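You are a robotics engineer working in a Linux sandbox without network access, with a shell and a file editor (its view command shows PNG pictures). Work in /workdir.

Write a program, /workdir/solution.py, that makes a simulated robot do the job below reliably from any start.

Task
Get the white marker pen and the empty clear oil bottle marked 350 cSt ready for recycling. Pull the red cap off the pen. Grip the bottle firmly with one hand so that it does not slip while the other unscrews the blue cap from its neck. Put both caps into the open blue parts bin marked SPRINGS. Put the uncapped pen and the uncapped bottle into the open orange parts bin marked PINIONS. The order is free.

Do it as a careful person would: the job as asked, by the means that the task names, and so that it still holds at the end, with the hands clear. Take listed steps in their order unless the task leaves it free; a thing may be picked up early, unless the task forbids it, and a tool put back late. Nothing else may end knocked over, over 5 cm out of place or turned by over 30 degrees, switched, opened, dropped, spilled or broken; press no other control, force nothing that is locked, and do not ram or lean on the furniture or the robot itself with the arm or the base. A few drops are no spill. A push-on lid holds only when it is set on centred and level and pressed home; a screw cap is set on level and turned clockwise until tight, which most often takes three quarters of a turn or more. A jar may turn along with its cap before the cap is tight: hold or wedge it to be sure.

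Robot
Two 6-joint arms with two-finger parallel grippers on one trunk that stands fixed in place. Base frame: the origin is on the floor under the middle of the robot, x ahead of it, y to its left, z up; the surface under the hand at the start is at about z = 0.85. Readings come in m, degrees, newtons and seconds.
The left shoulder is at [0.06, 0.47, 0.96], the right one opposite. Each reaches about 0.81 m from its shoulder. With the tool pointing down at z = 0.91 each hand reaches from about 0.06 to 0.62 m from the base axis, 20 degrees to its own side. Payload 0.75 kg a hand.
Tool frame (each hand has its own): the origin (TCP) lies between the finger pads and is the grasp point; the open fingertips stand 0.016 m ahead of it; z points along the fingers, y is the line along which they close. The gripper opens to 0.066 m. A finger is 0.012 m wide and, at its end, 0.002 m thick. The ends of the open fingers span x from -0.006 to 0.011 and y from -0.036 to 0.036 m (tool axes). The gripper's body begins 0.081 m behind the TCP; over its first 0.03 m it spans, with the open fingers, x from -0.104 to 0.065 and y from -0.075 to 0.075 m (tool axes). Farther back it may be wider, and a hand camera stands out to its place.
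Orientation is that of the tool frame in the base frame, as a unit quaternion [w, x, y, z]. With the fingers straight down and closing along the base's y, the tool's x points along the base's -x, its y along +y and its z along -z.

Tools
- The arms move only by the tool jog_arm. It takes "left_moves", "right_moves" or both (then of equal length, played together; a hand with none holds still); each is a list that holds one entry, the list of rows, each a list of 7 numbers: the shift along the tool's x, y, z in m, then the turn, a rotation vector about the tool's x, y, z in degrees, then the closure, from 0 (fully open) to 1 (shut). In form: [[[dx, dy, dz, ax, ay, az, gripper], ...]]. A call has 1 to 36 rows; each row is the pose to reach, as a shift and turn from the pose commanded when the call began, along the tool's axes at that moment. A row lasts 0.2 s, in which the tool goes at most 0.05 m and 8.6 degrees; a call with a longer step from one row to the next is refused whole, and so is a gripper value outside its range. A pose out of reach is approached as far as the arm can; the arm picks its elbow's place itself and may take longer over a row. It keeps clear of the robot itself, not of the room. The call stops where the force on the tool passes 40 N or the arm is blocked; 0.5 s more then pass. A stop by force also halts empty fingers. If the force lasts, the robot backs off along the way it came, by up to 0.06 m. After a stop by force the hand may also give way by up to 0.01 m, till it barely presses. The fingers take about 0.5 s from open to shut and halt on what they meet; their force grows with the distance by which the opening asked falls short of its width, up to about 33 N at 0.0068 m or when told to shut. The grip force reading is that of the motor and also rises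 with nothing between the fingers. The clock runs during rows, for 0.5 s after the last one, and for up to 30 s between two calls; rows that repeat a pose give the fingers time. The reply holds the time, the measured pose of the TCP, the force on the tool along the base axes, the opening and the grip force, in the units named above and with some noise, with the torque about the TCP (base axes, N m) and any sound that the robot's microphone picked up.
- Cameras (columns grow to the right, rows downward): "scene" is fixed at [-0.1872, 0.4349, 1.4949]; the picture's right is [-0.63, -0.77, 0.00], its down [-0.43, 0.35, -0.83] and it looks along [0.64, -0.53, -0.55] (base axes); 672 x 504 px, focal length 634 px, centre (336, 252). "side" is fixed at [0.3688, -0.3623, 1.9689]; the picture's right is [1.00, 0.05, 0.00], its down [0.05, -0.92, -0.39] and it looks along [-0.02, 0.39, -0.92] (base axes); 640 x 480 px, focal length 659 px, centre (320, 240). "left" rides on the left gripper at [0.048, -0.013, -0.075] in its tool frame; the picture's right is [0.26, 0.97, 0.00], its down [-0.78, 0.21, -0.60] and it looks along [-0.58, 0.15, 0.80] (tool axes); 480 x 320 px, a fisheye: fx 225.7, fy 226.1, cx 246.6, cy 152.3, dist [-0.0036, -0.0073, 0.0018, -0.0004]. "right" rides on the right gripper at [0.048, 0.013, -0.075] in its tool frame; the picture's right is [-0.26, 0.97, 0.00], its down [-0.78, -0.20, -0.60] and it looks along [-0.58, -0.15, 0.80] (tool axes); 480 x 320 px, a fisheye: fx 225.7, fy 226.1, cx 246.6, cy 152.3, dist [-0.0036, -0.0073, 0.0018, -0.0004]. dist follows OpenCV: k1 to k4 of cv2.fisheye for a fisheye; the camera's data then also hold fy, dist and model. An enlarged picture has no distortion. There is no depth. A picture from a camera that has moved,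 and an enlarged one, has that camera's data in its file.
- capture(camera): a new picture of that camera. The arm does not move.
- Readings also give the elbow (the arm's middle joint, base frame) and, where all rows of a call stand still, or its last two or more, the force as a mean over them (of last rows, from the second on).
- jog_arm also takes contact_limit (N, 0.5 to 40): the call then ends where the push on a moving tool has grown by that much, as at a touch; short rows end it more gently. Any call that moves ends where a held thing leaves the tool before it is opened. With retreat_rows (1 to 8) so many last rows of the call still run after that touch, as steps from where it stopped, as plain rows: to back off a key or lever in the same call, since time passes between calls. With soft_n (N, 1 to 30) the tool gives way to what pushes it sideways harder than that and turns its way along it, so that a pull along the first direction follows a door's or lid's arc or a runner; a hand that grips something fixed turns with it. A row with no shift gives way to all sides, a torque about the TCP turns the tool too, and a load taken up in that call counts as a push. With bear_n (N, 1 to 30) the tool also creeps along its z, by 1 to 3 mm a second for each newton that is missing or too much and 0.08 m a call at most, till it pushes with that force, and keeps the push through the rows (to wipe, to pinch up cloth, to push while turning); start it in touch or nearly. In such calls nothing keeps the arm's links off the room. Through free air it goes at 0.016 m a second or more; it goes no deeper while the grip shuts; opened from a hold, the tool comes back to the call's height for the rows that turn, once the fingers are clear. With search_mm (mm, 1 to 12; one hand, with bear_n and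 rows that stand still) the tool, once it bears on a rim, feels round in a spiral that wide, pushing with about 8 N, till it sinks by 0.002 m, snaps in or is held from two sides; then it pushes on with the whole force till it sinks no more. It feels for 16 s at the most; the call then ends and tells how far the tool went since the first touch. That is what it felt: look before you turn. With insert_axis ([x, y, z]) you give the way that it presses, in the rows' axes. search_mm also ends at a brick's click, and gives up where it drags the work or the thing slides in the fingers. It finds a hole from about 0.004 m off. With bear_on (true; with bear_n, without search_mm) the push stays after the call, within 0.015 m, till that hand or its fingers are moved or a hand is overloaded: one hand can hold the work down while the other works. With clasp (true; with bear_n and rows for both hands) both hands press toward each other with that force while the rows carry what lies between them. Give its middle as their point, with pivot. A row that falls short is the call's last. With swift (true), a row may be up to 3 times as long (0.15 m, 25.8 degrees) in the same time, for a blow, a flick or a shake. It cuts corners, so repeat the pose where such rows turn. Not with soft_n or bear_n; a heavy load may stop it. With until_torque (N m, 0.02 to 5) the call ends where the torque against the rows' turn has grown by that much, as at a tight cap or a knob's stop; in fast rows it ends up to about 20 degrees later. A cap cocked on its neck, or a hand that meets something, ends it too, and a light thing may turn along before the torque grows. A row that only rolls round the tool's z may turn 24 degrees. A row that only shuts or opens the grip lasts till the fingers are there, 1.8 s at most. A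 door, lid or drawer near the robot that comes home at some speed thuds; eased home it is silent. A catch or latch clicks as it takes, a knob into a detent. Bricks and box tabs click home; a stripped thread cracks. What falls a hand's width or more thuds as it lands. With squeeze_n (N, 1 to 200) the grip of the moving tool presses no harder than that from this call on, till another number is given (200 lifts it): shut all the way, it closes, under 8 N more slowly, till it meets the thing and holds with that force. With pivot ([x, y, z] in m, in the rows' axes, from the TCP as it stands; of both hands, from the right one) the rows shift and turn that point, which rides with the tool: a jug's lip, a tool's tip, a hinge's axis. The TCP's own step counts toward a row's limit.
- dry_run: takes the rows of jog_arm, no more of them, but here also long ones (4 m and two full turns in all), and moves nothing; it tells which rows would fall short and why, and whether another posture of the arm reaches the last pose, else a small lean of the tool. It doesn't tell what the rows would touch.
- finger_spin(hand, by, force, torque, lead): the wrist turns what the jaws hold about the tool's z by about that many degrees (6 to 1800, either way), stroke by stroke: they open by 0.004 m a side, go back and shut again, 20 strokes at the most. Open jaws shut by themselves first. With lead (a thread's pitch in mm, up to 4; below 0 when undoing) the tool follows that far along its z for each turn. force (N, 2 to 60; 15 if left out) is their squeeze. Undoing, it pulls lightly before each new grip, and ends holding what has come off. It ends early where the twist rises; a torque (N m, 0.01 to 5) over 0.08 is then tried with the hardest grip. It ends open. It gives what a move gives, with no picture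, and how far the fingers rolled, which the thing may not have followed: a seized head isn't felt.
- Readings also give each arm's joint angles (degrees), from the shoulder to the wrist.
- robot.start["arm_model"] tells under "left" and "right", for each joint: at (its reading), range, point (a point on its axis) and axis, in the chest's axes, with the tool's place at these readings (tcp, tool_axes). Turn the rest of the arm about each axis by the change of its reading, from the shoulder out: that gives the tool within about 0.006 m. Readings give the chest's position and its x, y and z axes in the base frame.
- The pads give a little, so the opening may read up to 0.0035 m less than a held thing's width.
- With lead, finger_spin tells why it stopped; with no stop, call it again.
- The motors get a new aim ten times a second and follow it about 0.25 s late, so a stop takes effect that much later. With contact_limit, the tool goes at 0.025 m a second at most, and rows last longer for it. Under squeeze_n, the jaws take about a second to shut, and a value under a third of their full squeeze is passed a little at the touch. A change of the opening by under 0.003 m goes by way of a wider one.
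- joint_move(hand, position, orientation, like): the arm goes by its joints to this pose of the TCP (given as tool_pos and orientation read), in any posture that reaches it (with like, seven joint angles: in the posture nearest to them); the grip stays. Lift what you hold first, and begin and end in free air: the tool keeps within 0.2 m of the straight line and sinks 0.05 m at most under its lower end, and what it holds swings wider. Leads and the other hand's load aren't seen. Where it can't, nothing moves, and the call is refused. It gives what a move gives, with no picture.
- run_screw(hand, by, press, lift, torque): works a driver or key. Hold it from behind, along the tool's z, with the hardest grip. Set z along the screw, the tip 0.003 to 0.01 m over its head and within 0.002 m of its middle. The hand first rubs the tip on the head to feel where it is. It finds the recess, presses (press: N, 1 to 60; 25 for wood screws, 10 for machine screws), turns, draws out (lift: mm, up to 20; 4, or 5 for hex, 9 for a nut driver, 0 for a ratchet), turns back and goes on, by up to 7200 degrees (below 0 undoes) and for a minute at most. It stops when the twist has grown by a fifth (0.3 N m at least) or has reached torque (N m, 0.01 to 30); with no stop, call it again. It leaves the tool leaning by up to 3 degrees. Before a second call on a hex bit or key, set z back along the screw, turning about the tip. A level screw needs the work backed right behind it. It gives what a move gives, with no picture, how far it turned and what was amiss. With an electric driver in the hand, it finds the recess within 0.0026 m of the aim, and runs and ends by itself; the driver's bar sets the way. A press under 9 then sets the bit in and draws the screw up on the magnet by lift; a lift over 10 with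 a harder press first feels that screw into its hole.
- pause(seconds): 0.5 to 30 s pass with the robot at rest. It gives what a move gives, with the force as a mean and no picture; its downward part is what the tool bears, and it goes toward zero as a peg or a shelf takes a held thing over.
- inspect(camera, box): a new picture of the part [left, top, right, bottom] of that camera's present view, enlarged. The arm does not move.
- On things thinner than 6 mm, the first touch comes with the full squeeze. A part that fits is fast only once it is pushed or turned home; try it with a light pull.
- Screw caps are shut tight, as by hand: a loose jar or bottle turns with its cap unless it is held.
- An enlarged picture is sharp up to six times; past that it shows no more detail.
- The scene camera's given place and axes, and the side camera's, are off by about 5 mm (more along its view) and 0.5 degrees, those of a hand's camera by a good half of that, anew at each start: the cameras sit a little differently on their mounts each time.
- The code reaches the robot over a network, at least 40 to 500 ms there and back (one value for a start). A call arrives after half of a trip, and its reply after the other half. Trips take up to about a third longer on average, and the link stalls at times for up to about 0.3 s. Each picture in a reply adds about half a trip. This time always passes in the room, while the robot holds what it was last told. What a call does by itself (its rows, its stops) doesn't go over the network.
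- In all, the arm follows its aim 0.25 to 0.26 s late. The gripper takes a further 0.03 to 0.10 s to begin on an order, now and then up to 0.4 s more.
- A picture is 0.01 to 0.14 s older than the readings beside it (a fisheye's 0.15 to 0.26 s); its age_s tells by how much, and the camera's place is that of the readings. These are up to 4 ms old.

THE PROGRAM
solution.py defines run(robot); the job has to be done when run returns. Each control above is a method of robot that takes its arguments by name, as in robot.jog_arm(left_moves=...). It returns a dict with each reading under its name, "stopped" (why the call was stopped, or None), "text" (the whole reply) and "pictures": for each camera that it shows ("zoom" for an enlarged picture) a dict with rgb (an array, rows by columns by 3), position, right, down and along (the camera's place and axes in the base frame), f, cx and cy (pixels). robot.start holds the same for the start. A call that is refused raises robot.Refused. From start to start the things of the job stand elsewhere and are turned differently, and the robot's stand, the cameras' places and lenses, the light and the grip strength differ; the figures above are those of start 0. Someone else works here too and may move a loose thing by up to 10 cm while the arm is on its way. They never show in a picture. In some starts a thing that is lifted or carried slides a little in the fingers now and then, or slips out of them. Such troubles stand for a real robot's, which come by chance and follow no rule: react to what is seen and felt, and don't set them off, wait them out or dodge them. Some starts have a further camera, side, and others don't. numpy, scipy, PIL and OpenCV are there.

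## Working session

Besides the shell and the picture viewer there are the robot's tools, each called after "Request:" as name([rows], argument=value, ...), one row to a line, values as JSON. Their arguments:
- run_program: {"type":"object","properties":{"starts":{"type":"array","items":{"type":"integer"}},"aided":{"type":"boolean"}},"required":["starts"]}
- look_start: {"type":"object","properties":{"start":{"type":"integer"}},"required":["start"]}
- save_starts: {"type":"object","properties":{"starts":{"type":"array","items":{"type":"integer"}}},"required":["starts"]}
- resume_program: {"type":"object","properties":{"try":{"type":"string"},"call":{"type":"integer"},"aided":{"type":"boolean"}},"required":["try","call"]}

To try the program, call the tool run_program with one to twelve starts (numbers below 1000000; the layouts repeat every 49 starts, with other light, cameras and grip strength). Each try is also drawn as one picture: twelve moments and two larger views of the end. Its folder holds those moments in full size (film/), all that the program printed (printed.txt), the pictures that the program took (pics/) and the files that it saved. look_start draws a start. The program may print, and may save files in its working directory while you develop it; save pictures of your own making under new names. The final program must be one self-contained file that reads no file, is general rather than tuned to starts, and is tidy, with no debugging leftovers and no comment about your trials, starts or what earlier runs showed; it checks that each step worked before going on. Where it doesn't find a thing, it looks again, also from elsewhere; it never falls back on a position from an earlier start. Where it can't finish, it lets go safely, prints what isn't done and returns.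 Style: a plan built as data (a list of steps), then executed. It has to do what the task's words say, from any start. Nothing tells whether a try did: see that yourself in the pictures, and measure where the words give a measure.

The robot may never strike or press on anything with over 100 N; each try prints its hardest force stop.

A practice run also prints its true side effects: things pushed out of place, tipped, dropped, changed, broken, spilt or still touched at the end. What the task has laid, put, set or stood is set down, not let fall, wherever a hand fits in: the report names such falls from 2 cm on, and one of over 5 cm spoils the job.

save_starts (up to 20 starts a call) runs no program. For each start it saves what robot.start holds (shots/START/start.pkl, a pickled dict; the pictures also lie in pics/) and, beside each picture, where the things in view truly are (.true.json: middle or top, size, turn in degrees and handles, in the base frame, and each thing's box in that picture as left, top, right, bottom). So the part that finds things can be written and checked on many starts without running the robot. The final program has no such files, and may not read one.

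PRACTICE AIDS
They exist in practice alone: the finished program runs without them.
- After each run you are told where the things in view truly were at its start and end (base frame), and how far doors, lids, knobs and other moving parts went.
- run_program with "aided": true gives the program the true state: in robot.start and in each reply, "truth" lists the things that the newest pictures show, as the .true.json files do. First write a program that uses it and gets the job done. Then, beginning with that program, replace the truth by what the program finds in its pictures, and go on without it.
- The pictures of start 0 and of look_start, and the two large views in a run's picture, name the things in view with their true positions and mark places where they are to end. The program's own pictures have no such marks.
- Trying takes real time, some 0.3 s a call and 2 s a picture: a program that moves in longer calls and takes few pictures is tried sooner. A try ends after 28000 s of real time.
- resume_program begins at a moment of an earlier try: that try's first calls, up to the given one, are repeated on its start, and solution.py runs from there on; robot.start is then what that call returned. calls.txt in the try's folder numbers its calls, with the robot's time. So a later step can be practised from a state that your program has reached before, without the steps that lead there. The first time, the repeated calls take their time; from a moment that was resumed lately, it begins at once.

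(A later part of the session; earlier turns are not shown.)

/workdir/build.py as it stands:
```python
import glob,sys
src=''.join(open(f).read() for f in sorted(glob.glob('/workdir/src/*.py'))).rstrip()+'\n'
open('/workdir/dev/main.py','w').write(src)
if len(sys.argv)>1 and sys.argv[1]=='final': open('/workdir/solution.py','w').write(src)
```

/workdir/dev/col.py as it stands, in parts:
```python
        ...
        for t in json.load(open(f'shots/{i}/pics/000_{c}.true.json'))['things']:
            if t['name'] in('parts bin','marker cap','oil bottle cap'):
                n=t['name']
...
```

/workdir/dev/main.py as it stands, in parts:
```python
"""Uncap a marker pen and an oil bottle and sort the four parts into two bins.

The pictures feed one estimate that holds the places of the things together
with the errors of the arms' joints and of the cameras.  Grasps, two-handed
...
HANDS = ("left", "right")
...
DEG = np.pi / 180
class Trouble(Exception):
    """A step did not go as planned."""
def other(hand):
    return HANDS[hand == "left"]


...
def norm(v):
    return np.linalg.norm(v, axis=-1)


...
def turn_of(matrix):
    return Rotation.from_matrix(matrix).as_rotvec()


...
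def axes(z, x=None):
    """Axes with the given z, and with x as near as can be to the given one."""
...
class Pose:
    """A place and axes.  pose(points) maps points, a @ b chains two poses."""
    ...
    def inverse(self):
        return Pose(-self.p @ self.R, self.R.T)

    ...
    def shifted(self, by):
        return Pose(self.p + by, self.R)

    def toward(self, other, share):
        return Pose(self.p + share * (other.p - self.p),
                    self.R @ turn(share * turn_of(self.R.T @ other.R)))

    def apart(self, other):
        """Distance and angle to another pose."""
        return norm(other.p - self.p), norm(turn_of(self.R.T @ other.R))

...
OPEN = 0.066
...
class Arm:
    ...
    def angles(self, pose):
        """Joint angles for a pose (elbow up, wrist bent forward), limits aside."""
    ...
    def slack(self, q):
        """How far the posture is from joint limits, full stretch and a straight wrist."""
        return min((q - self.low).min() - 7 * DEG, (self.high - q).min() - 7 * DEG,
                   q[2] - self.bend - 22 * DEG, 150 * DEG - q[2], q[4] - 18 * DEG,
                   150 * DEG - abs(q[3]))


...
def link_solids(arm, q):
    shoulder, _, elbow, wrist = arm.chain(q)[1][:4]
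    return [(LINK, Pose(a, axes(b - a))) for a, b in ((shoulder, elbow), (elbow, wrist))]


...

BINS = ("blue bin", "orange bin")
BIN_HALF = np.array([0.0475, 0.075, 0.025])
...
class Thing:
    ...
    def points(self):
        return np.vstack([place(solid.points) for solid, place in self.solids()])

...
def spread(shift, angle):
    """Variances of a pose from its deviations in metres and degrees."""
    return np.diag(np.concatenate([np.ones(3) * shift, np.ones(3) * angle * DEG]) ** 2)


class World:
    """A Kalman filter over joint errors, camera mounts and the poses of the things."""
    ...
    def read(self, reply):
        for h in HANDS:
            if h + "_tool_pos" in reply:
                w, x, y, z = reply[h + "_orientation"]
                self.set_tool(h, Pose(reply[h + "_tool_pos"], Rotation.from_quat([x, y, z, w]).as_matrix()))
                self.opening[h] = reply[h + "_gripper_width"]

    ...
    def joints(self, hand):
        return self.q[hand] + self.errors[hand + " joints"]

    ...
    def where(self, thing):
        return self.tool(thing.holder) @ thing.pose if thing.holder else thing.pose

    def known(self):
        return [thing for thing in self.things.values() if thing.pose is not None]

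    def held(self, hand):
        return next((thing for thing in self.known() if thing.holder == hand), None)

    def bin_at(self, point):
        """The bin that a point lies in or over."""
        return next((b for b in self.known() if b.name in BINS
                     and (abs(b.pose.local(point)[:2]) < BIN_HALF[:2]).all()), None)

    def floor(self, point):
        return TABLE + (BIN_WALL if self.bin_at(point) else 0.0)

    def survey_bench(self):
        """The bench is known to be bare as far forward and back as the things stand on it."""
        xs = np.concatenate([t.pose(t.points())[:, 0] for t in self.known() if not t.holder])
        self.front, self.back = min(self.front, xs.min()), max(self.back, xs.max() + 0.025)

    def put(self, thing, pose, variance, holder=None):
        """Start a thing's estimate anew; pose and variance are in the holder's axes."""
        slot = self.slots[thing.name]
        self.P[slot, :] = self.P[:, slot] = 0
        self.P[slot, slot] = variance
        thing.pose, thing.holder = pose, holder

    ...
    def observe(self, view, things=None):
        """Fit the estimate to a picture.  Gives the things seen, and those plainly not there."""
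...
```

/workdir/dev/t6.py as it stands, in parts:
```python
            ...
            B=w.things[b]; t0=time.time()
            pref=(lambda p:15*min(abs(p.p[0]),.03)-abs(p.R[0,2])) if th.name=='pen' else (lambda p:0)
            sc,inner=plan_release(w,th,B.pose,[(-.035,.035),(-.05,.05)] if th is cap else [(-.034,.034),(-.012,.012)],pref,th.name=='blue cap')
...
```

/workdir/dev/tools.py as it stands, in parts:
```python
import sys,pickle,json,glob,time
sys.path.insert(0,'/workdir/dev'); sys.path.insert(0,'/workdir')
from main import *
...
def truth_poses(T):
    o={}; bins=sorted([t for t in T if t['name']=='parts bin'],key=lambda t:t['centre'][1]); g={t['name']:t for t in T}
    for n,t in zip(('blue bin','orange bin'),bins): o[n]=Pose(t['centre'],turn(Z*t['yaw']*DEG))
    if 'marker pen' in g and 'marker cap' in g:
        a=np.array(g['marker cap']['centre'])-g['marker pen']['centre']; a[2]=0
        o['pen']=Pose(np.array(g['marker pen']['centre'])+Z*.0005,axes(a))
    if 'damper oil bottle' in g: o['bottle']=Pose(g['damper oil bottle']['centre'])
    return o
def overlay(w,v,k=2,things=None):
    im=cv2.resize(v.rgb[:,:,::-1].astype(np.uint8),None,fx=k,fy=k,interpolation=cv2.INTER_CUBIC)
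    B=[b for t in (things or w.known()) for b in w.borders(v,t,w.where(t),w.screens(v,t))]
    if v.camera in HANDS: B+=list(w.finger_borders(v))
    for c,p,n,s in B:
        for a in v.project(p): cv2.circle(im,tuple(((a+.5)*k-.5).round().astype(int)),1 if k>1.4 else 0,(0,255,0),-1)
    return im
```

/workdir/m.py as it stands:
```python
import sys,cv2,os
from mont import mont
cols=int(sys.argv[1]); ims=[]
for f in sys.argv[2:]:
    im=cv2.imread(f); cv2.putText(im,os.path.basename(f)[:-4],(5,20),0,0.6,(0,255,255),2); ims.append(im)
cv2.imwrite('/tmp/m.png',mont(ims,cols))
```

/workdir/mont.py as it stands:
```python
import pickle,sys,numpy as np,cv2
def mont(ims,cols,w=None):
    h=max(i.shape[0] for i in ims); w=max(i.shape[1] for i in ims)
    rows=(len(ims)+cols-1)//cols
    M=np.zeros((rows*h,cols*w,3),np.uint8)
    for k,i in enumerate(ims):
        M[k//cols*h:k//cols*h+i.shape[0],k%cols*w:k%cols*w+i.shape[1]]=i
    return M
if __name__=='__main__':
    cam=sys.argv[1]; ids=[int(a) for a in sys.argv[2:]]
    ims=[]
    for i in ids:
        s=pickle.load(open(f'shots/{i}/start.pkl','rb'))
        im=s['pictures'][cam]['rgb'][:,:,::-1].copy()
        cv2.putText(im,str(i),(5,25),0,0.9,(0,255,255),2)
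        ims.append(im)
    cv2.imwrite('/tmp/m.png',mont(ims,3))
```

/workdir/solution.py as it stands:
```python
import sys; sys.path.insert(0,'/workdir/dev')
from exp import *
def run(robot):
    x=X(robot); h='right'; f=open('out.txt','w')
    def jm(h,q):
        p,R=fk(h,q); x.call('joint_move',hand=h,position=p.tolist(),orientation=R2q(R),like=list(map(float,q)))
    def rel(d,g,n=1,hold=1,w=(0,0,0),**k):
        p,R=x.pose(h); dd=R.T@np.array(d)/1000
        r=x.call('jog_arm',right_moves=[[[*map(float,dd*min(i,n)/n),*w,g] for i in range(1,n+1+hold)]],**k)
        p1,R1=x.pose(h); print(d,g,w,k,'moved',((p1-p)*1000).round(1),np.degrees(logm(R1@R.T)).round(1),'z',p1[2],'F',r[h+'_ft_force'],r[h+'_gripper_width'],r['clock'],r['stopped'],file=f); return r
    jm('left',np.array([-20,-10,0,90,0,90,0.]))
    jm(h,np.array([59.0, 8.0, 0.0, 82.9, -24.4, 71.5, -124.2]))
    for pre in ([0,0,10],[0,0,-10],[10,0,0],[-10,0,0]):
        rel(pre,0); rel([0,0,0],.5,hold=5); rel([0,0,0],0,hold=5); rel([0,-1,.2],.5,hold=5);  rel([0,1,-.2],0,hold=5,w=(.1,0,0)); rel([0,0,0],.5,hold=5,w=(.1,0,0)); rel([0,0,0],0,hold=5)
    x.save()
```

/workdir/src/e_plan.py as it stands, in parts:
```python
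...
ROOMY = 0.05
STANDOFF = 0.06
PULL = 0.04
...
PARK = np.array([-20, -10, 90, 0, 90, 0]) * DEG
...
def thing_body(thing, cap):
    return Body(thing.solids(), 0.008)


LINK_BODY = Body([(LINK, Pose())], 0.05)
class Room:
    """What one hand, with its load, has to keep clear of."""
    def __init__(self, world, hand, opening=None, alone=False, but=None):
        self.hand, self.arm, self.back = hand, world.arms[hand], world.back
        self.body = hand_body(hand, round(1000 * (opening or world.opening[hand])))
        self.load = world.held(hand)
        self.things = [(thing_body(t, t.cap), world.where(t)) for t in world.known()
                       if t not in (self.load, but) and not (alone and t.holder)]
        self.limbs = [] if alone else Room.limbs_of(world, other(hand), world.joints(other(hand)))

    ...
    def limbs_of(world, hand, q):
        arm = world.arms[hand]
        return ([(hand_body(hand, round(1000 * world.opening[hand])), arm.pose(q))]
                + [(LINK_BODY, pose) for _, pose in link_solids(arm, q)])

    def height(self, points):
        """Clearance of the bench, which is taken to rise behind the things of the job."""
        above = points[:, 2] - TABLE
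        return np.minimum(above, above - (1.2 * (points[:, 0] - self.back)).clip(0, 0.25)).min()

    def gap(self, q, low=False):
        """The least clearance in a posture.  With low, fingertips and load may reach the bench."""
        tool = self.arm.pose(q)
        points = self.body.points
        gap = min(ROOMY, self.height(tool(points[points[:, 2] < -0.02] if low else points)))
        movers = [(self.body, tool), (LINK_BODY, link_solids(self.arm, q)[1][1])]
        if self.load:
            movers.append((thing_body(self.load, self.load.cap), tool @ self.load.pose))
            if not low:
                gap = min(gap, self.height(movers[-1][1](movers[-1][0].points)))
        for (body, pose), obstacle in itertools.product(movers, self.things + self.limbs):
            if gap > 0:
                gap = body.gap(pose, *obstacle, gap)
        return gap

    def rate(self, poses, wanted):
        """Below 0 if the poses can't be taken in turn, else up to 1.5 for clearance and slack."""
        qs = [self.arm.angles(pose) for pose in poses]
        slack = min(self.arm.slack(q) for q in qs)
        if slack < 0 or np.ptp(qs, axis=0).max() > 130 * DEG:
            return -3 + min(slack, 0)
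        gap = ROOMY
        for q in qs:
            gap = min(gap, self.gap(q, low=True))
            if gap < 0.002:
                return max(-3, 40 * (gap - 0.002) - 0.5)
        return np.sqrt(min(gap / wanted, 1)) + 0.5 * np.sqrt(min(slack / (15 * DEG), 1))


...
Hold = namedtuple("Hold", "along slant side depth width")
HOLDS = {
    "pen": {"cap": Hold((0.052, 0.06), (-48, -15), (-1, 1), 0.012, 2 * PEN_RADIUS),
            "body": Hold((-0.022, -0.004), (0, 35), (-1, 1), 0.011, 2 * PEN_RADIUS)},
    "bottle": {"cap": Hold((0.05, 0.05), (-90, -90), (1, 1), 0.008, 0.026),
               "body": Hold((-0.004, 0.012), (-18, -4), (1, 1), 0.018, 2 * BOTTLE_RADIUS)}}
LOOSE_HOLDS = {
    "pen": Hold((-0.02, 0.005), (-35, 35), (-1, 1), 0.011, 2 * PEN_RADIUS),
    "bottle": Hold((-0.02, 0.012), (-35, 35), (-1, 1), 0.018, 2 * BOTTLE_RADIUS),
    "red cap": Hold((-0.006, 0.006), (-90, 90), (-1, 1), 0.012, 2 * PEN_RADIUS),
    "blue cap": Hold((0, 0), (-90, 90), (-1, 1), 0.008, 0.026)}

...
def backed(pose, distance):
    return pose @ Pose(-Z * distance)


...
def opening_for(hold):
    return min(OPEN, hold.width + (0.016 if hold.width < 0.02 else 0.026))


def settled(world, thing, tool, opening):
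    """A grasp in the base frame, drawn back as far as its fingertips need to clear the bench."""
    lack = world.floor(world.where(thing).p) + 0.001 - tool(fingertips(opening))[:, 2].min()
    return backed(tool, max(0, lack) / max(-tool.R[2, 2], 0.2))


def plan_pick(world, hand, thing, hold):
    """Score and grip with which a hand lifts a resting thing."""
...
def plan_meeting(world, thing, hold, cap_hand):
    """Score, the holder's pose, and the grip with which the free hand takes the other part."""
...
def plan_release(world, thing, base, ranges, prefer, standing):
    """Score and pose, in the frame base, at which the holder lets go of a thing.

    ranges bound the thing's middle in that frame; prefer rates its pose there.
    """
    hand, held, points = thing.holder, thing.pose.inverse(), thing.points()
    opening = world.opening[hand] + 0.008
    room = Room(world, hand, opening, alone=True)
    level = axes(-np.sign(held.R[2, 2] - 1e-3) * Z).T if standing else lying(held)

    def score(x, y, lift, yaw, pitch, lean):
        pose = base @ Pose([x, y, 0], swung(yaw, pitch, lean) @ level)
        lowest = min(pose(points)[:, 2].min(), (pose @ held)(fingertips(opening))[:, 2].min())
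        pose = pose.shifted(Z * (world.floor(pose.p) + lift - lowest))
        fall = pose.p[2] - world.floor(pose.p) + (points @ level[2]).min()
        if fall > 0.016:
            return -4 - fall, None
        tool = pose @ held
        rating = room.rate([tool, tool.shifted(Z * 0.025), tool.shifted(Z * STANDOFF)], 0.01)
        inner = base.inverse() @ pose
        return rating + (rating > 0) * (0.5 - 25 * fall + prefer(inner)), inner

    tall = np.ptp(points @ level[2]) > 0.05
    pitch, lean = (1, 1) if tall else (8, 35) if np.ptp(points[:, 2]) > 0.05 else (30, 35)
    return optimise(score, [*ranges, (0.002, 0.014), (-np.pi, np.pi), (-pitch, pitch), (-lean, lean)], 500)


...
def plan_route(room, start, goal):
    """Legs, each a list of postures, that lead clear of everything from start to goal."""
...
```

```bash
cd /workdir && cat > src/f_motion.py <<'E'


# ------------------------------------------------------------------ motion

FRICTION = np.array([0.15, 0.45, 0.35, 0.15, 0.15, 0.2]) * DEG


class Pilot:
    """Moves the arms to postures of the estimate, making up for their sag and friction."""

    def __init__(self, robot, world):
        self.robot, self.world = robot, world
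        self.aims = {h: world.q[h].copy() for h in HANDS}
        self.preload = {h: np.zeros(6) for h in HANDS}
        self.closure = {h: 1 - min(world.opening[h] / OPEN, 1) for h in HANDS}

    def call(self, name, **arguments):
        try:
            reply = getattr(self.robot, name)(**arguments)
        except self.robot.Refused as refusal:
            raise Trouble(f"{name} was refused: {refusal}") from None
        self.world.read(reply)
        return reply

    def forced(self, name, **arguments):
        """A call that may change the commanded poses by itself."""
        lags = {h: self.aims[h] - self.world.q[h] for h in HANDS}
        reply = self.call(name, **arguments)
        self.aims = {h: self.world.q[h] + lags[h] for h in HANDS}
        return reply

    def commands(self, hand, legs):
        """One commanded posture a row, easing in and out of each leg."""
        arm, q, preload = self.world.arms[hand], self.world.joints(hand), self.preload[hand]
        lag, rows = self.aims[hand] - q - preload, [self.aims[hand]]
        for leg in legs:
            knots = [rows[-1]]
            for goal in leg:
                preload = (preload + 3 * (goal - q)).clip(-FRICTION, FRICTION)
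                knots.append(goal + lag + preload)
                q = goal
            poses = [arm.pose(knot) for knot in knots]
            steps = [max(np.array(a.apart(b)) / (0.04, 7.5 * DEG)) + 1e-6 for a, b in zip(poses, poses[1:])]
            ends = np.cumsum([0] + steps)
            count = int(ends[-1] + 2.99)
            speed = np.minimum(np.arange(1, count + 1), np.arange(count, 0, -1)).clip(0, 3)
            marks = np.cumsum(speed) / speed.sum() * ends[-1]
            rows += list(np.column_stack([np.interp(marks, ends, column) for column in np.transpose(knots)]))
        self.preload[hand] = preload
        return rows[1:]

    def jog(self, rows, **options):
        """Send commanded postures, given for one or both hands, with the present closures."""
        count = max(map(len, rows.values()))
        for first in range(0, count, 22):
            moves, lasts = {}, {}
            for hand, qs in rows.items():
                arm = self.world.arms[hand]
                part = (qs + qs[-1:] * count)[first:min(first + 22, count)]
                steps = [arm.pose(self.aims[hand]).inverse() @ arm.pose(q) for q in part]
                moves[hand + "_moves"] = [[[*s.p.tolist(), *(turn_of(s.R) / DEG).tolist(), self.closure[hand]]
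                                           for s in steps]]
                lasts[hand] = part[-1]
            aims = dict(self.aims, **lasts)
            stopped = self.forced("jog_arm", **moves, **options)["stopped"]
            if stopped:
                raise Trouble(f"a move was stopped: {stopped}")
            self.aims = aims

    def follow(self, routes):
        self.jog({hand: self.commands(hand, legs) for hand, legs in routes.items()})

    def line(self, hand, pose):
        arm = self.world.arms[hand]
        start = self.world.tool(hand)
        shares = np.linspace(0, 1, int(start.apart(pose)[0] / 0.008) + 2)[1:]
        qs = [arm.angles(start.toward(pose, share)) for share in shares]
        if abs(np.diff([self.world.joints(hand)] + qs, axis=0)).max() > 40 * DEG or arm.slack(qs[-1]) < -15 * DEG:
            raise Trouble(f"the {hand} arm can't go straight to its aim")
        return qs

    def glide(self, hand, pose, tolerance=0.01, tries=4):
        """Go straight to a pose, and correct till the tool is that near to it."""
        for _ in range(tries):
            self.follow({hand: [self.line(hand, pose)]})
            distance, angle = self.world.tool(hand).apart(pose)
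            if distance < tolerance and angle < 8 * tolerance + DEG:
                break
        return distance

    def travel(self, hand, goal, opening=None):
        """Go through free air to a posture."""
        route = plan_route(Room(self.world, hand, opening), self.world.joints(hand), goal)
        if route is None:
            raise Trouble(f"no clear way for the {hand} hand")
        if opening:
            self.closure[hand] = 1 - opening / OPEN
        self.follow({hand: route})

    def jaws(self, hand, opening):
        self.closure[hand] = float(np.clip(1 - opening / OPEN, 0, 1))
        self.jog({hand: [self.aims[hand]] * 3})
E
cat > src/g_job.py <<'E'


# ----------------------------------------------------------------- the job

class Job:
    """The robot's actions.  Each checks its result and raises Trouble if that is amiss."""

    def __init__(self, robot):
        self.world = World(robot.start)
        self.pilot = Pilot(robot, self.world)
        self.views = [self.world.view(c, p) for c, p in robot.start["pictures"].items()]
        self.stowed = set()

    def look(self, camera):
        view = self.world.view(camera, self.pilot.call("capture", camera=camera)["pictures"][camera])
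        return self.world.observe(view)

    def confirm(self, hand, thing):
        seen, missing = self.look(hand)

    def park(self, hand):
        if abs(self.world.joints(hand) - PARK).max() > 10 * DEG:
            self.pilot.travel(hand, PARK)

    def make_way(self, hand, poses):
        """Take the other hand away from where this one is to go."""
        world, aside = self.world, other(hand)
        mine = Room(world, hand, alone=True)
        mine.things = []

        def clear(q):
            mine.limbs = Room.limbs_of(world, aside, q)
            return min(mine.gap_to(world.arms[hand].angles(pose)) for pose in poses) >= ROOMY

        if not world.held(aside):
            return self.park(aside)
        room, q = Room(world, aside), world.joints(aside)
        for swing, lift in itertools.product(range(0, 90, 12), (0, 6, 12)):
            goal = q - np.array([swing, lift, 0, 0, 0, 0]) * DEG
            if clear(goal) and room.gap(goal) > 0.03:
                return self.pilot.travel(aside, goal) if swing or lift else None
        raise Trouble(f"the {aside} hand can't make way")

    def take(self, hand, thing, hold, inner):
        """Bring a hand to a grip on a thing, looking on the way, and shut it."""
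        world, pilot, opening = self.world, self.pilot, opening_for(hold)

        def aim():
            return settled(world, thing, world.where(thing) @ inner, opening)

        pilot.travel(hand, world.arms[hand].angles(backed(aim(), STANDOFF)), opening)
        self.confirm(hand, thing)
        pilot.glide(hand, backed(aim(), 0.03), 0.004)
        self.confirm(hand, thing)
        pilot.glide(hand, backed(aim(), 0.008), 0.002)
        pilot.glide(hand, aim(), 0.0015, 3)
        pilot.jaws(hand, 0)
        if not hold.width - 0.0045 < world.opening[hand] < hold.width + 0.003:
            raise Trouble(f"the {hand} hand did not get the {thing.name}")

    def attach(self, hand, thing, pose):
        """Note that a thing, last seen at pose, now lies centred between a hand's fingers."""
        inner = self.world.tool(hand).inverse() @ pose
        inner = Pose(inner.p * [1, 0, 1], axes(inner.R[:, 2] * [1, 0, 1], inner.R[:, 0]))
        self.world.put(thing, inner, spread(np.array([0.002, 0.0005, 0.002]), np.array([1, 3, 1])), hand)

    def pick(self, hand, thing, hold, inner):
        world = self.world
        self.park(other(hand))
        self.take(hand, thing, hold, inner)
        self.attach(hand, thing, thing.pose)
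        self.pilot.glide(hand, world.tool(hand).shifted(Z * 0.03))
        self.confirm(hand, thing)

    def uncap(self, name):
        world, pilot, thing = self.world, self.pilot, self.world.things[name]
        first, part = ("right", "cap") if name == "pen" else ("left", "body")
        score, inner = plan_pick(world, first, thing, HOLDS[name][part])
        if score < 0:
            raise Trouble("no grasp")
        self.pick(first, thing, HOLDS[name][part], inner)
        hold = HOLDS[name]["body" if part == "cap" else "cap"]
        score, meeting = plan_meeting(world, thing, hold, "right")
        if score < 0:
            raise Trouble("no meeting")
        pilot.travel(first, world.arms[first].angles(meeting[0]))
        pilot.glide(first, meeting[0])
        self.confirm(first, thing)
        self.take(other(first), thing, hold, meeting[1])
        pose, cap = world.where(thing), thing.cap
        self.attach("left", thing, pose)
        self.attach("right", cap, pose @ Pose(Z * thing.seat))
        thing.cap = None
        if name == "bottle":
            print(pilot.forced("finger_spin", hand="right", by=-720, force=60, lead=-2.5)["text"])
        pilot.follow({h: [pilot.line(h, world.tool(h).shifted(pose.R[:, 2] * PULL * (1 if h == "right" else -1)))]
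                      for h in HANDS})
        for h in HANDS:
            self.look(h)
            pilot.call("inspect", camera=h, box=[140, 40, 360, 260])

    def stow(self, name, bin_name):
        world, pilot = self.world, self.pilot
        thing, target = world.things[name], world.things[bin_name]
        hand = thing.holder
        prefer = (lambda p: 25 * min(abs(p.p[0]), 0.03) - abs(p.R[0, 2])) if name == "pen" else (lambda p: 0)
        ranges = [(-0.035, 0.035), (-0.05, 0.05) if "cap" in name else (-0.012, 0.012)]
        score, inner = plan_release(world, thing, target.pose, ranges, prefer, name == "blue cap")
        if score < 0:
            raise Trouble("no release")

        def aim(height):
            return (target.pose @ inner @ thing.pose.inverse()).shifted(Z * height)

        self.make_way(hand, [aim(0), aim(STANDOFF)])
        pilot.travel(hand, world.arms[hand].angles(aim(STANDOFF)))
        self.confirm(hand, target)
        pilot.glide(hand, aim(0.04), 0.003)
        self.confirm(hand, target)
        pilot.glide(hand, aim(0.012), 0.002)
        pilot.glide(hand, aim(0), 0.002, 3)
        pose = world.where(thing)
        pilot.jaws(hand, world.opening[hand] + 0.009)
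        world.put(thing, pose.shifted(Z * (world.floor(pose.p) - pose(thing.points())[:, 2].min())), spread(0.005, 5))
        pilot.glide(hand, aim(0.03), tries=1)
        pilot.glide(hand, aim(STANDOFF + 0.01), tries=1)
        self.look(hand)
        self.stowed.add(name)
E
python3 - <<'E'
s=open('/workdir/src/e_plan.py').read()
old=s[s.index("    def gap(self, q, low=False):"):s.index("    def rate(self")]
new='''    def movers(self, q):
        tool = self.arm.pose(q)
        load = [(thing_body(self.load, self.load.cap), tool @ self.load.pose)] if self.load else []
        return [(self.body, tool), (LINK_BODY, link_solids(self.arm, q)[1][1])] + load

    @staticmethod
    def between(movers, obstacles, gap=ROOMY):
        for (body, pose), obstacle in itertools.product(movers, obstacles):
            if gap > 0:
                gap = body.gap(pose, *obstacle, gap)
        return gap

    def gap_to(self, q):
        return self.between(self.movers(q), self.limbs)

    def gap(self, q, low=False):
        """The least clearance in a posture.  With low, fingertips and load may reach the bench."""
        movers = self.movers(q)
        clouds = [pose(body.points) for body, pose in movers]
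        if low:
            clouds = [clouds[0][self.body.points[:, 2] < -0.02]]
        gap = self.between(movers, self.things + self.limbs, min(ROOMY, self.height(np.vstack(clouds))))
        return self.between(movers, self.contents, gap - 0.005) + 0.005

'''
s=s.replace(old,new)
s=s.replace('''        self.things = [(thing_body(t, t.cap), world.where(t)) for t in world.known()
                       if t not in (self.load, but) and not (alone and t.holder)]
''','''        self.things, self.contents = [], []
        for t in world.known():
            if t not in (self.load, but) and not (alone and t.holder):
                binned = not t.holder and t.name not in BINS and world.bin_at(t.pose.p)
                (self.contents if binned else self.things).append((thing_body(t, t.cap), world.where(t)))
''')
s=s.replace('(-48, -15)','(-48, -2)').replace('(0, 35), (-1, 1), 0.011','(0, 38), (-1, 1), 0.011')
s=s.replace('Hold((-0.004, 0.012), (-18, -4), (1, 1), 0.018','Hold((0.012, 0.014), (-6, -4.5), (1, 1), 0.011').replace('(-35, 35), (-1, 1), 0.018','(-35, 35), (-1, 1), 0.011')
s=s.replace("if fall > 0.016:","if fall > 0.018:").replace("(0.002, 0.014), (-np.pi","(0.002, 0.018), (-np.pi").replace("Z * STANDOFF)], 0.01)","Z * STANDOFF)], 0.007)")
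open('/workdir/src/e_plan.py','w').write(s)
E
python3 build.py; cd dev; sed -i 's/15\*min(abs/25*min(abs/' t6.py; time python3 t6.py $(seq 0 48) > /tmp/o.txt; grep bottle /tmp/o.txt| cut -c1-230 | head -14; echo; grep -E "pick -|meet -|X|(cap|pen|bottle) -" /tmp/o.txt
```

```text
0 bottle pick 2.49(al 15 sl -6 +) 1s[1,0s] meet 2.32 4s[3,0s] [41. -6. 99.] (al 58 sl -90 +)[1,0s] apart 16 | blue cap 1.79 1s [-23. -39.  18.] gap 7 | bottle 1.67 1s [-3.  7. 26.] gap 4
1 bottle pick 2.49(al 15 sl -6 +) 1s[1,0s] meet 2.33 3s[2,0s] [41.  8. 93.] (al 58 sl -90 +)[1,0s] apart 10 | blue cap 1.79 1s [-2. 34. 18.] gap 6 | bottle 1.64 1s [ 2.  2. 25.] gap 4
2 bottle pick 2.28(al 13 sl -5 +) 1s[2,0s] meet 2.49 3s[2,0s] [37. -3. 93.] (al 58 sl -90 +)[1,0s] apart 13 | blue cap 1.75 1s [-5. 34. 21.] gap 8 | bottle 1.66 1s [ 5. -3. 29.] gap 5
3 bottle pick 2.43(al 13 sl -6 +) 1s[1,0s] meet 2.48 3s[2,0s] [36. -0. 91.] (al 58 sl -90 +)[1,0s] apart 11 | blue cap 1.86 1s [-16.  26.  17.] gap 11 | bottle 1.66 1s [-1. -6. 28.] gap 5
4 bottle pick 2.49(al 15 sl -6 +) 1s[1,0s] meet 2.31 3s[3,0s] [37.  2. 98.] (al 58 sl -90 +)[1,0s] apart 10 | blue cap 1.94 1s [-3. 21. 13.] gap 9 | bottle 1.58 1s [ 0. -2. 31.] gap 5
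5 bottle pick 2.49(al 15 sl -6 +) 1s[1,0s] meet 2.33 3s[3,0s] [41. -6. 96.] (al 58 sl -90 +)[1,0s] apart 10 | blue cap 1.88 1s [ 10. -19.  16.] gap 7 | bottle 1.66 1s [  6. -11.  28.] gap 5
6 bottle pick 2.49(al 15 sl -6 +) 1s[2,0s] meet 2.39 4s[2,0s] [42. 14. 94.] (al 58 sl -90 +)[1,0s] apart 11 | blue cap 1.89 1s [-15.  27.  16.] gap 8 | bottle 1.52 1s [ 7.  8. 33.] gap 5
7 bottle pick 2.49(al 15 sl -6 +) 1s[1,0s] meet 2.37 4s[2,0s] [39. -0. 94.] (al 58 sl -90 +)[1,0s] apart 10 | blue cap 1.75 1s [  3. -39.  21.] gap 7 | bottle 1.55 1s [-7. -2. 33.] gap 5
8 bottle pick 2.49(al 15 sl -6 +) 1s[2,0s] meet 2.42 3s[2,0s] [36.  8. 92.] (al 58 sl -90 +)[1,0s] apart 10 | blue cap 1.82 1s [ -6. -37.  18.] gap 8 | bottle 1.47 1s [ 9. -3. 36.] gap 5
9 bottle pick 2.46(al 14 sl -6 +) 1s[1,0s] meet 2.40 2s[2,0s] [ 37. -14.  95.] (al 58 sl -90 +)[1,0s] apart 11 | blue cap 1.65 1s [ 5. 15. 25.] gap 7 | bottle 1.54 1s [-3. -7. 33.] gap 5
10 bottle pick 2.49(al 15 sl -6 +) 1s[1,0s] meet 2.43 3s[2,0s] [35. -7. 93.] (al 58 sl -90 +)[1,0s] apart 11 | blue cap 1.89 1s [ 11. -12.  15.] gap 11 | bottle 1.65 1s [  5. -11.  28.] gap 5
11 bottle pick 2.49(al 15 sl -6 +) 1s[1,0s] meet 2.34 3s[2,0s] [38.  5. 98.] (al 58 sl -90 +)[1,0s] apart 16 | blue cap 1.86 1s [  3. -25.  17.] gap 7 | bottle 1.66 1s [-6. -4. 29.] gap 5
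12 bottle pick 2.48(al 14 sl -6 +) 1s[1,0s] meet 2.46 3s[2,0s] [35. 20. 91.] (al 58 sl -90 +)[1,0s] apart 11 | blue cap 1.86 1s [-22.  17.  16.] gap 9 | bottle 1.64 1s [-1. 10. 25.] gap 4
13 bottle pick 2.49(al 15 sl -6 +) 1s[1,0s] meet 2.47 3s[3,0s] [ 38. -10.  91.] (al 58 sl -90 +)[1,0s] apart 16 | blue cap 1.77 1s [ 0. -2. 14.] gap 5 | bottle 1.51 1s [ 6.  2. 32.] gap 5

16 pen pick -0.53(al 57 sl -8 +) 0s
real	7m22.401s
user	7m22.070s
sys	0m0.194s
```

```bash
cd /workdir && cat > dev/harness.py <<'E'
"""Practice wrapper: logs every call, compares the estimate with the truth when aided."""
import sys,pickle,time,traceback,os
sys.path.insert(0,'/workdir/dev')
import numpy as np,cv2
import main
from main import *
from tools import overlay,truth_poses
NAMES={'marker pen':'pen','marker cap':'red cap','damper oil bottle':'bottle','oil bottle cap':'blue cap'}
class Spy:
    def __init__(s,robot):
        s.robot=robot; s.start=robot.start; s.Refused=robot.Refused; s.n=0; s.log=[]; s.f=open('log.txt','w'); s.job=None; s.truth=robot.start.get('truth')
    def say(s,*a): print(*a,file=s.f,flush=True)
    def __getattr__(s,name):
        def call(**k):
            st=[f.name for f in traceback.extract_stack() if 'main.py' in f.filename and f.name not in('call','forced','jog','follow','run','<lambda>','work')]
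            try: r=getattr(s.robot,name)(**k)
            except s.Refused as e: s.say('REFUSED',name,e); raise
            s.n+=1; s.truth=r.get('truth',s.truth); o=f"{s.n} {'>'.join(st)} {name}"
            if name in('capture','inspect'): o+=' '+k['camera']
            for h in HANDS:
                if h+'_moves' in k or k.get('hand')==h:
                    o+=f" {h[0].upper()}{len(k.get(h+'_moves',[[]])[0])} p{(np.array(r[h+'_tool_pos'])*1000).round().astype(int)} F{np.round(r[h+'_ft_force']).astype(int)} w{r[h+'_gripper_width']*1000:.1f}"
            if r.get('stopped'): o+=' STOP '+str(r['stopped'])
            t=r['text']
            if name=='finger_spin': o+=' '+t[:t.find('clock')][:400]
            for l in t.split('\n'):
                if 'sound' in l.lower() or 'heard' in l.lower(): o+=' | '+l[:100]
            s.say(o,f"t{r.get('clock',0):.0f}" if 'clock' in r else '')
            s.log.append((name,k,{a:b for a,b in r.items() if a!='pictures'},st))
            return r
        return call
def install(spy):
    observe=World.observe; glide=Pilot.glide; jog=Pilot.jog; spy.lag=[]
    def obs(w,v,things=None):
        t0={h:w.tool(h).p for h in HANDS}; p0={t:w.where(t).p for t in w.known()}
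        seen,miss=observe(w,v,things)
        o='   seen '+','.join(f"{t.name}{((w.where(t).p-p0[t])*1000).round().astype(int) if norm(w.where(t).p-p0[t])>.0015 else ''}" for t in seen)+(' MISSING '+','.join(t.name for t in miss) if miss else '')
        if v.camera in HANDS: o+=f" tool{((w.tool(v.camera).p-t0[v.camera])*1000).round(1)}"
        for t in spy.truth or []:
            n=NAMES.get(t['name'])
            if n and w.things[n].pose is not None and (w.things[n] in seen or w.things[n].holder): o+=f" err {n}{((w.where(w.things[n]).p-t['centre'])*1000).round(1)}"
        spy.say(o); os.makedirs('ov',exist_ok=True); cv2.imwrite(f'ov/{spy.n:03d}_{v.camera}.jpg',overlay(w,v,1.5))
        return seen,miss
    def gl(p,hand,pose,*a,**k):
        d=glide(p,hand,pose,*a,**k); t=p.world.tool(hand); spy.say(f"   off {((t.p-pose.p)*1000).round(1)} {t.apart(pose)[1]/DEG:.1f}deg"); return d
    def jg(p,rows,**k):
        b={h:(p.aims[h].copy(),p.world.q[h].copy()) for h in rows}; jog(p,rows,**k)
        for h in rows: spy.lag.append((spy.n,h,*b[h],np.array(rows[h]),p.world.q[h].copy(),p.preload[h].copy(),p.world.held(h) and p.world.held(h).name))
    World.observe=obs; Pilot.glide=gl; Pilot.jog=jg
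def play(robot,body):
    spy=Spy(robot); install(spy)
    import builtins
    main.print=lambda *a:(spy.say('##',*a),builtins.print(*a))
    try: body(spy)
    except Exception: spy.say(traceback.format_exc()); print(traceback.format_exc()[-600:])
    finally: pickle.dump((spy.log,spy.lag),open('log.pkl','wb'))
E
cat > solution.py <<'E'
import sys; sys.path.insert(0,'/workdir/dev')
from harness import *
def body(robot):
    job=Job(robot); w=job.world
    for n,p in truth_poses(robot.start['truth']).items(): w.put(w.things[n],p,spread(np.array([.005,.005,.0005]),np.array([.2,.2,3])))
    w.survey_bench()
    for v in job.views: w.observe(v)
    job.uncap('pen'); job.stow('red cap','blue bin'); job.stow('pen','orange bin')
    job.uncap('bottle'); job.stow('blue cap','blue bin'); job.stow('bottle','orange bin')
    for h in HANDS: job.park(h)
def run(robot): play(robot,body)
E
```

```text
(no output)
```

Request:
run_program(starts=[0], aided=true)

```text
start 0: the program ran to its end; ended at 67 s after 41 calls; force stops 0; side effects: marker is still touched; parts bin is still touched; picture: runs/009_start0/film.png
truly, at the start (base frame, m): marker pen middle [0.51, -0.059, 0.858], turned 0.0 degrees; marker cap middle [0.51, -0.112, 0.859], turned 0.0 degrees; parts bin middle [0.332, -0.145, 0.875], turned 18.0 degrees; parts bin middle [0.425, 0.115, 0.875], turned 121.0 degrees; damper oil bottle middle [0.479, 0.254, 0.905], turned -52.0 degrees; oil bottle cap middle [0.479, 0.254, 0.955], turned -52.0 degrees; microfibre cloth middle [0.673, -0.737, 0.853], its own corners [[0.563, -0.644, 0.853], [0.578, -0.841, 0.853], [0.776, -0.827, 0.856], [0.761, -0.63, 0.853]], 100% lying open; dusting brush middle [0.638, -0.444, 0.858], turned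 -20.0 degrees; sponge middle [0.75, -0.55, 0.869]
truly, at the end (base frame, m): marker pen middle [0.486, 0.041, 0.961], turned 44.0 degrees; marker cap middle [0.334, -0.132, 0.862], turned -169.0 degrees; parts bin middle [0.329, -0.146, 0.875], turned 18.0 degrees; parts bin middle [0.425, 0.115, 0.875], turned 121.0 degrees; damper oil bottle middle [0.479, 0.254, 0.905], turned -52.0 degrees; oil bottle cap middle [0.479, 0.254, 0.955], turned -52.0 degrees; rear axle middle [0.649, 0.042, 0.904], turned to 0.0 degrees (shut 0.0, open 360.0); wheel hub middle [0.649, 0.004, 0.904], turned to 0.0 degrees (shut 0.0, open 360.0); pinion gear middle [0.671, 0.017, 0.907], turned to -0.0 degrees (shut 0.0, open 360.0); car stand middle [0.74, 0.056, 0.877], turned -90.0 degrees; plus battery lead middle [0.753, 0.078, 0.914]; model car chassis middle [0.773, 0.05, 0.918], turned -90.0 degrees; gear grease lid middle [0.792, 0.156, 0.884], turned -87.0 degrees; jar holder middle [0.792, 0.156, 0.879], turned -108.0 degrees; tie rod middle [0.818, 0.071, 0.916], turned to 0.0 degrees (shut -15.0, open 15.0); set-up board middle [0.808, 0.05, 0.86], turned -90.0 degrees
truly, parts that move: lap timer reset key slides from 0 (shut) to 1 (open) mm: -0 at the start, -0 to -0 on the way, -0 at the end; lap timer start key slides from 0 (shut) to 1 (open) mm: -0 at the start, -0 to -0 on the way, -0 at the end; wheel hub turns from 0 (shut) to 360 (open) degrees: 0 at the start, 0 to 0 on the way, 0 at the end; pinion gear turns from 0 (shut) to 360 (open) degrees: -0 at the start, -0 to -0 on the way, -0 at the end; rear axle turns from 0 (shut) to 360 (open) degrees: 0 at the start, 0 to 0 on the way, 0 at the end; tie rod turns from -15 (shut) to 15 (open) degrees: 0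 at the start, 0 to 0 on the way, 0 at the end
ow
    pilot.glide(hand, aim(0.03), tries=1)
    ~~~~~~~~~~~^^^^^^^^^^^^^^^^^^^^^^^^^^
  File "/workdir/dev/harness.py", line 45, in gl
    d=glide(p,hand,pose,*a,**k); t=p.world.tool(hand); spy.say(f"   off {((t.p-pose.p)*1000).round(1)} {t.apart(pose)[1]/DEG:.1f}deg"); return d
  File "/workdir/dev/main.py", line 1090, in glide
    self.follow({hand: [self.line(hand, pose)]})
                        ~~~~~~~~~^^^^^^^^^^^^
  File "/workdir/dev/main.py", line 1084, in line
    raise Trouble(f"the {hand} arm can't go straight to its aim")
main.Trouble: the right arm can't go straight to its aim
```

```bash
cd /workdir && head -c 9000 runs/009_start0/log.txt; wc -l dev/main.py; ls runs/009_start0/ov runs/009_start0/pics | grep -v json
```

```text
   seen pen[ 0 -4  0],bottle[2 4 0],blue bin[-2 -3  0],orange bin[0 2 0] err pen[-0.1 -4.3  0.5] err bottle[1.9 3.7 0. ]
   seen  tool[0. 0. 0.]
   seen bottle[ 0 -2  0],blue bin,orange bin[ 1 -2  0] tool[-2.   4.2  3.6] err bottle[2.1 1.8 0.1]
   seen pen,bottle,blue bin,orange bin err pen[ 1.4 -4.5  0.4] err bottle[2.6 1.5 0. ]
1 uncap>pick>park>travel jog_arm L12 p[ 378  586 1115] F[-12  -4  -9] w66.0 t4
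2 uncap>pick>take>travel jog_arm R17 p[ 510 -147  914] F[-12  -8   1] w33.0 t9
3 uncap>pick>take>confirm>look capture right 
   seen pen[-2 -1  0],blue bin[-3  0  0] tool[ -0.3 -11.2  -2.2] err pen[-0.6 -5.5  0.4]
4 uncap>pick>take>glide jog_arm R3 p[ 509 -124  896] F[2 1 6] w33.0 t11
   off [ 1.1 -2.8 -0.6] 0.2deg
5 uncap>pick>take>confirm>look capture right 
   seen pen,blue bin tool[-0.8  0.2 -0.7] err pen[-0.8 -5.5  0.4]
6 uncap>pick>take>glide jog_arm R3 p[ 509 -117  875] F[-17 -11   2] w33.0 t13
7 uncap>pick>take>glide jog_arm R3 p[ 511 -112  878] F[-18 -12   0] w33.0 t14
8 uncap>pick>take>glide jog_arm R3 p[ 509 -112  875] F[4 2 2] w33.0 t15
   off [ 0.1  0.5 -1.6] 0.3deg
9 uncap>pick>take>glide jog_arm R3 p[ 508 -111  871] F[-16 -10   1] w33.0 t17
10 uncap>pick>take>glide jog_arm R3 p[ 510 -108  870] F[-7 -4  2] w33.0 t18
11 uncap>pick>take>glide jog_arm R3 p[ 510 -109  868] F[18 12  3] w33.0 t20
   off [ 0.7  0.5 -1. ] 0.5deg
12 uncap>pick>take>jaws jog_arm R3 p[ 508 -109  868] F[13 10  3] w15.8 t22
13 uncap>pick>glide jog_arm R3 p[ 507 -112  881] F[ 0  0 -9] w15.8 t23
14 uncap>pick>glide jog_arm R3 p[ 508 -108  901] F[11  5 -6] w15.8 t24
   off [0.3 0.4 2.6] 0.2deg
15 uncap>pick>confirm>look capture right 
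   seen pen[ 0 -2  1],blue bin tool[0.3 0.2 0.2] err pen[ 0.4 -6.1  1.1]
16 uncap>travel jog_arm R7 p[ 427 -117  974] F[18 13  0] w15.8 t29
17 uncap>glide jog_arm R3 p[ 428 -115  982] F[-12 -10  -6] w15.8 t30
   off [-0.6  0.3  7.8] 0.8deg
18 uncap>confirm>look capture right 
   seen pen[0 0 1],blue bin tool[-0.2 -0.2  1.4] err pen[-1.  -4.   1.9]
19 uncap>take>travel jog_arm L20 p[ 377  -21 1005] F[-13  15  -4] w33.0 t36
20 uncap>take>confirm>look capture left 
   seen blue bin MISSING pen tool[-2.  -0.9  0.8] err pen[-0.6 -7.   2.6]
21 uncap>take>glide jog_arm L3 p[390 -39 986] F[-12  16  -1] w33.0 t38
   off [-1.1 -0.6 -0.3] 0.6deg
22 uncap>take>confirm>look capture left 
   seen pen[ 1 -1  2],blue bin tool[-0.3 -0.6 -0.7] err pen[ 0.9 -7.9  3.8]
23 uncap>take>glide jog_arm L3 p[396 -56 975] F[-14  17  -3] w33.0 t40
   off [ 1.6 -0.3  0.6] 0.4deg
24 uncap>take>glide jog_arm L3 p[395 -60 970] F[-14  17  -1] w33.0 t41
   off [-0.2  0.7  0.1] 0.2deg
25 uncap>take>jaws jog_arm L3 p[396 -61 969] F[-11  14   0] w15.5 t43
26 uncap jog_arm L4 p[377 -26 953] F[ 15 -17   0] w15.5 R4 p[ 448 -149  981] F[18 12  2] w15.8 | heard: pop t44
27 uncap>look capture left 
   seen blue bin tool[ 0.2  0.1 -0.7] err pen[ 0.4 -7.2  2.7] err red cap[-0.5 -8.5  3.4]
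28 uncap inspect left 
29 uncap>look capture right 
   seen red cap,blue bin tool[-0.   0.8 -0.1] err pen[ 0.3 -7.2  1.6] err red cap[-1.6 -6.4  2.7]
30 uncap inspect right 
31 stow>make_way>travel jog_arm L6 p[473  52 958] F[-9  7  0] w15.5 t49
32 stow>travel jog_arm R22 p[ 327 -128  978] F[10 17  1] w15.8 t55
33 stow>travel jog_arm R6 p[ 323 -127  939] F[-3 -5  3] w15.8 t57
34 stow>confirm>look capture right 
   seen red cap[-4  1  0],blue bin MISSING orange bin tool[-3.9  1.2 -0.5] err pen[ 3.6 -6.9  2.9] err red cap[-2.2 -2.6  1.8]
35 stow>glide jog_arm R3 p[ 325 -130  908] F[ 0 -1  4] w15.8 t59
36 stow>glide jog_arm R3 p[ 328 -128  907] F[ -8 -15  -1] w15.8 t60
   off [ 0.3 -1.  -1.6] 0.3deg
37 stow>confirm>look capture right 
   seen red cap,blue bin tool[-0.4  0.1  0. ] err pen[ 2.7 -6.8  2.7] err red cap[-2.3 -2.6  1.8]
38 stow>glide jog_arm R3 p[ 326 -129  881] F[1 2 7] w15.8 t62
39 stow>glide jog_arm R3 p[ 327 -128  880] F[ -7 -14   1] w15.8 t64
   off [-0.4 -0.3 -1. ] 0.2deg
40 stow>glide jog_arm R3 p[ 328 -127  869] F[0 4 6] w15.8 t65
   off [0.3 0.1 0.5] 0.2deg
41 stow>jaws jog_arm R3 p[ 329 -128  869] F[1 3 8] w24.5 t67
Traceback (most recent call last):
  File "/workdir/dev/harness.py", line 54, in play
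    try: body(spy)
         ~~~~^^^^^
  File "solution.py", line 8, in body
    job.uncap('pen'); job.stow('red cap','blue bin'); job.stow('pen','orange bin')
                      ~~~~~~~~^^^^^^^^^^^^^^^^^^^^^^
  File "/workdir/dev/main.py", line 1232, in stow
    pilot.glide(hand, aim(0.03), tries=1)
    ~~~~~~~~~~~^^^^^^^^^^^^^^^^^^^^^^^^^^
  File "/workdir/dev/harness.py", line 45, in gl
    d=glide(p,hand,pose,*a,**k); t=p.world.tool(hand); spy.say(f"   off {((t.p-pose.p)*1000).round(1)} {t.apart(pose)[1]/DEG:.1f}deg"); return d
  File "/workdir/dev/main.py", line 1090, in glide
    self.follow({hand: [self.line(hand, pose)]})
                        ~~~~~~~~~^^^^^^^^^^^^
  File "/workdir/dev/main.py", line 1084, in line
    raise Trouble(f"the {hand} arm can't go straight to its aim")
main.Trouble: the right arm can't go straight to its aim

1235 dev/main.py
runs/009_start0/ov:
000_left.jpg
000_right.jpg
000_scene.jpg
000_side.jpg
003_right.jpg
005_right.jpg
015_right.jpg
018_right.jpg
020_left.jpg
022_left.jpg
027_left.jpg
029_right.jpg
034_right.jpg
037_right.jpg

runs/009_start0/pics:
000_left.png
000_right.png
000_scene.png
000_side.png
004_right.png
006_right.png
018_right.png
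022_right.png
025_left.png
027_left.png
033_left.png
034_zoom.png
035_right.png
036_zoom.png
042_right.png
046_right.png
```

```bash
cd /workdir/runs/009_start0 && python3 ../../m.py 3 ov/005_right.jpg ov/020_left.jpg ov/022_left.jpg ov/027_left.jpg ov/034_right.jpg ov/037_right.jpg 2>&1 || (cd /workdir && python3 m.py 3 runs/009_start0/ov/{005_right,020_left,022_left,027_left,034_right,037_right}.jpg); cd /workdir; cp /tmp/m.png /tmp/m1.png; python3 m.py 2 runs/009_start0/pics/03{4,6}_zoom.png
```

```text
(no output)
```

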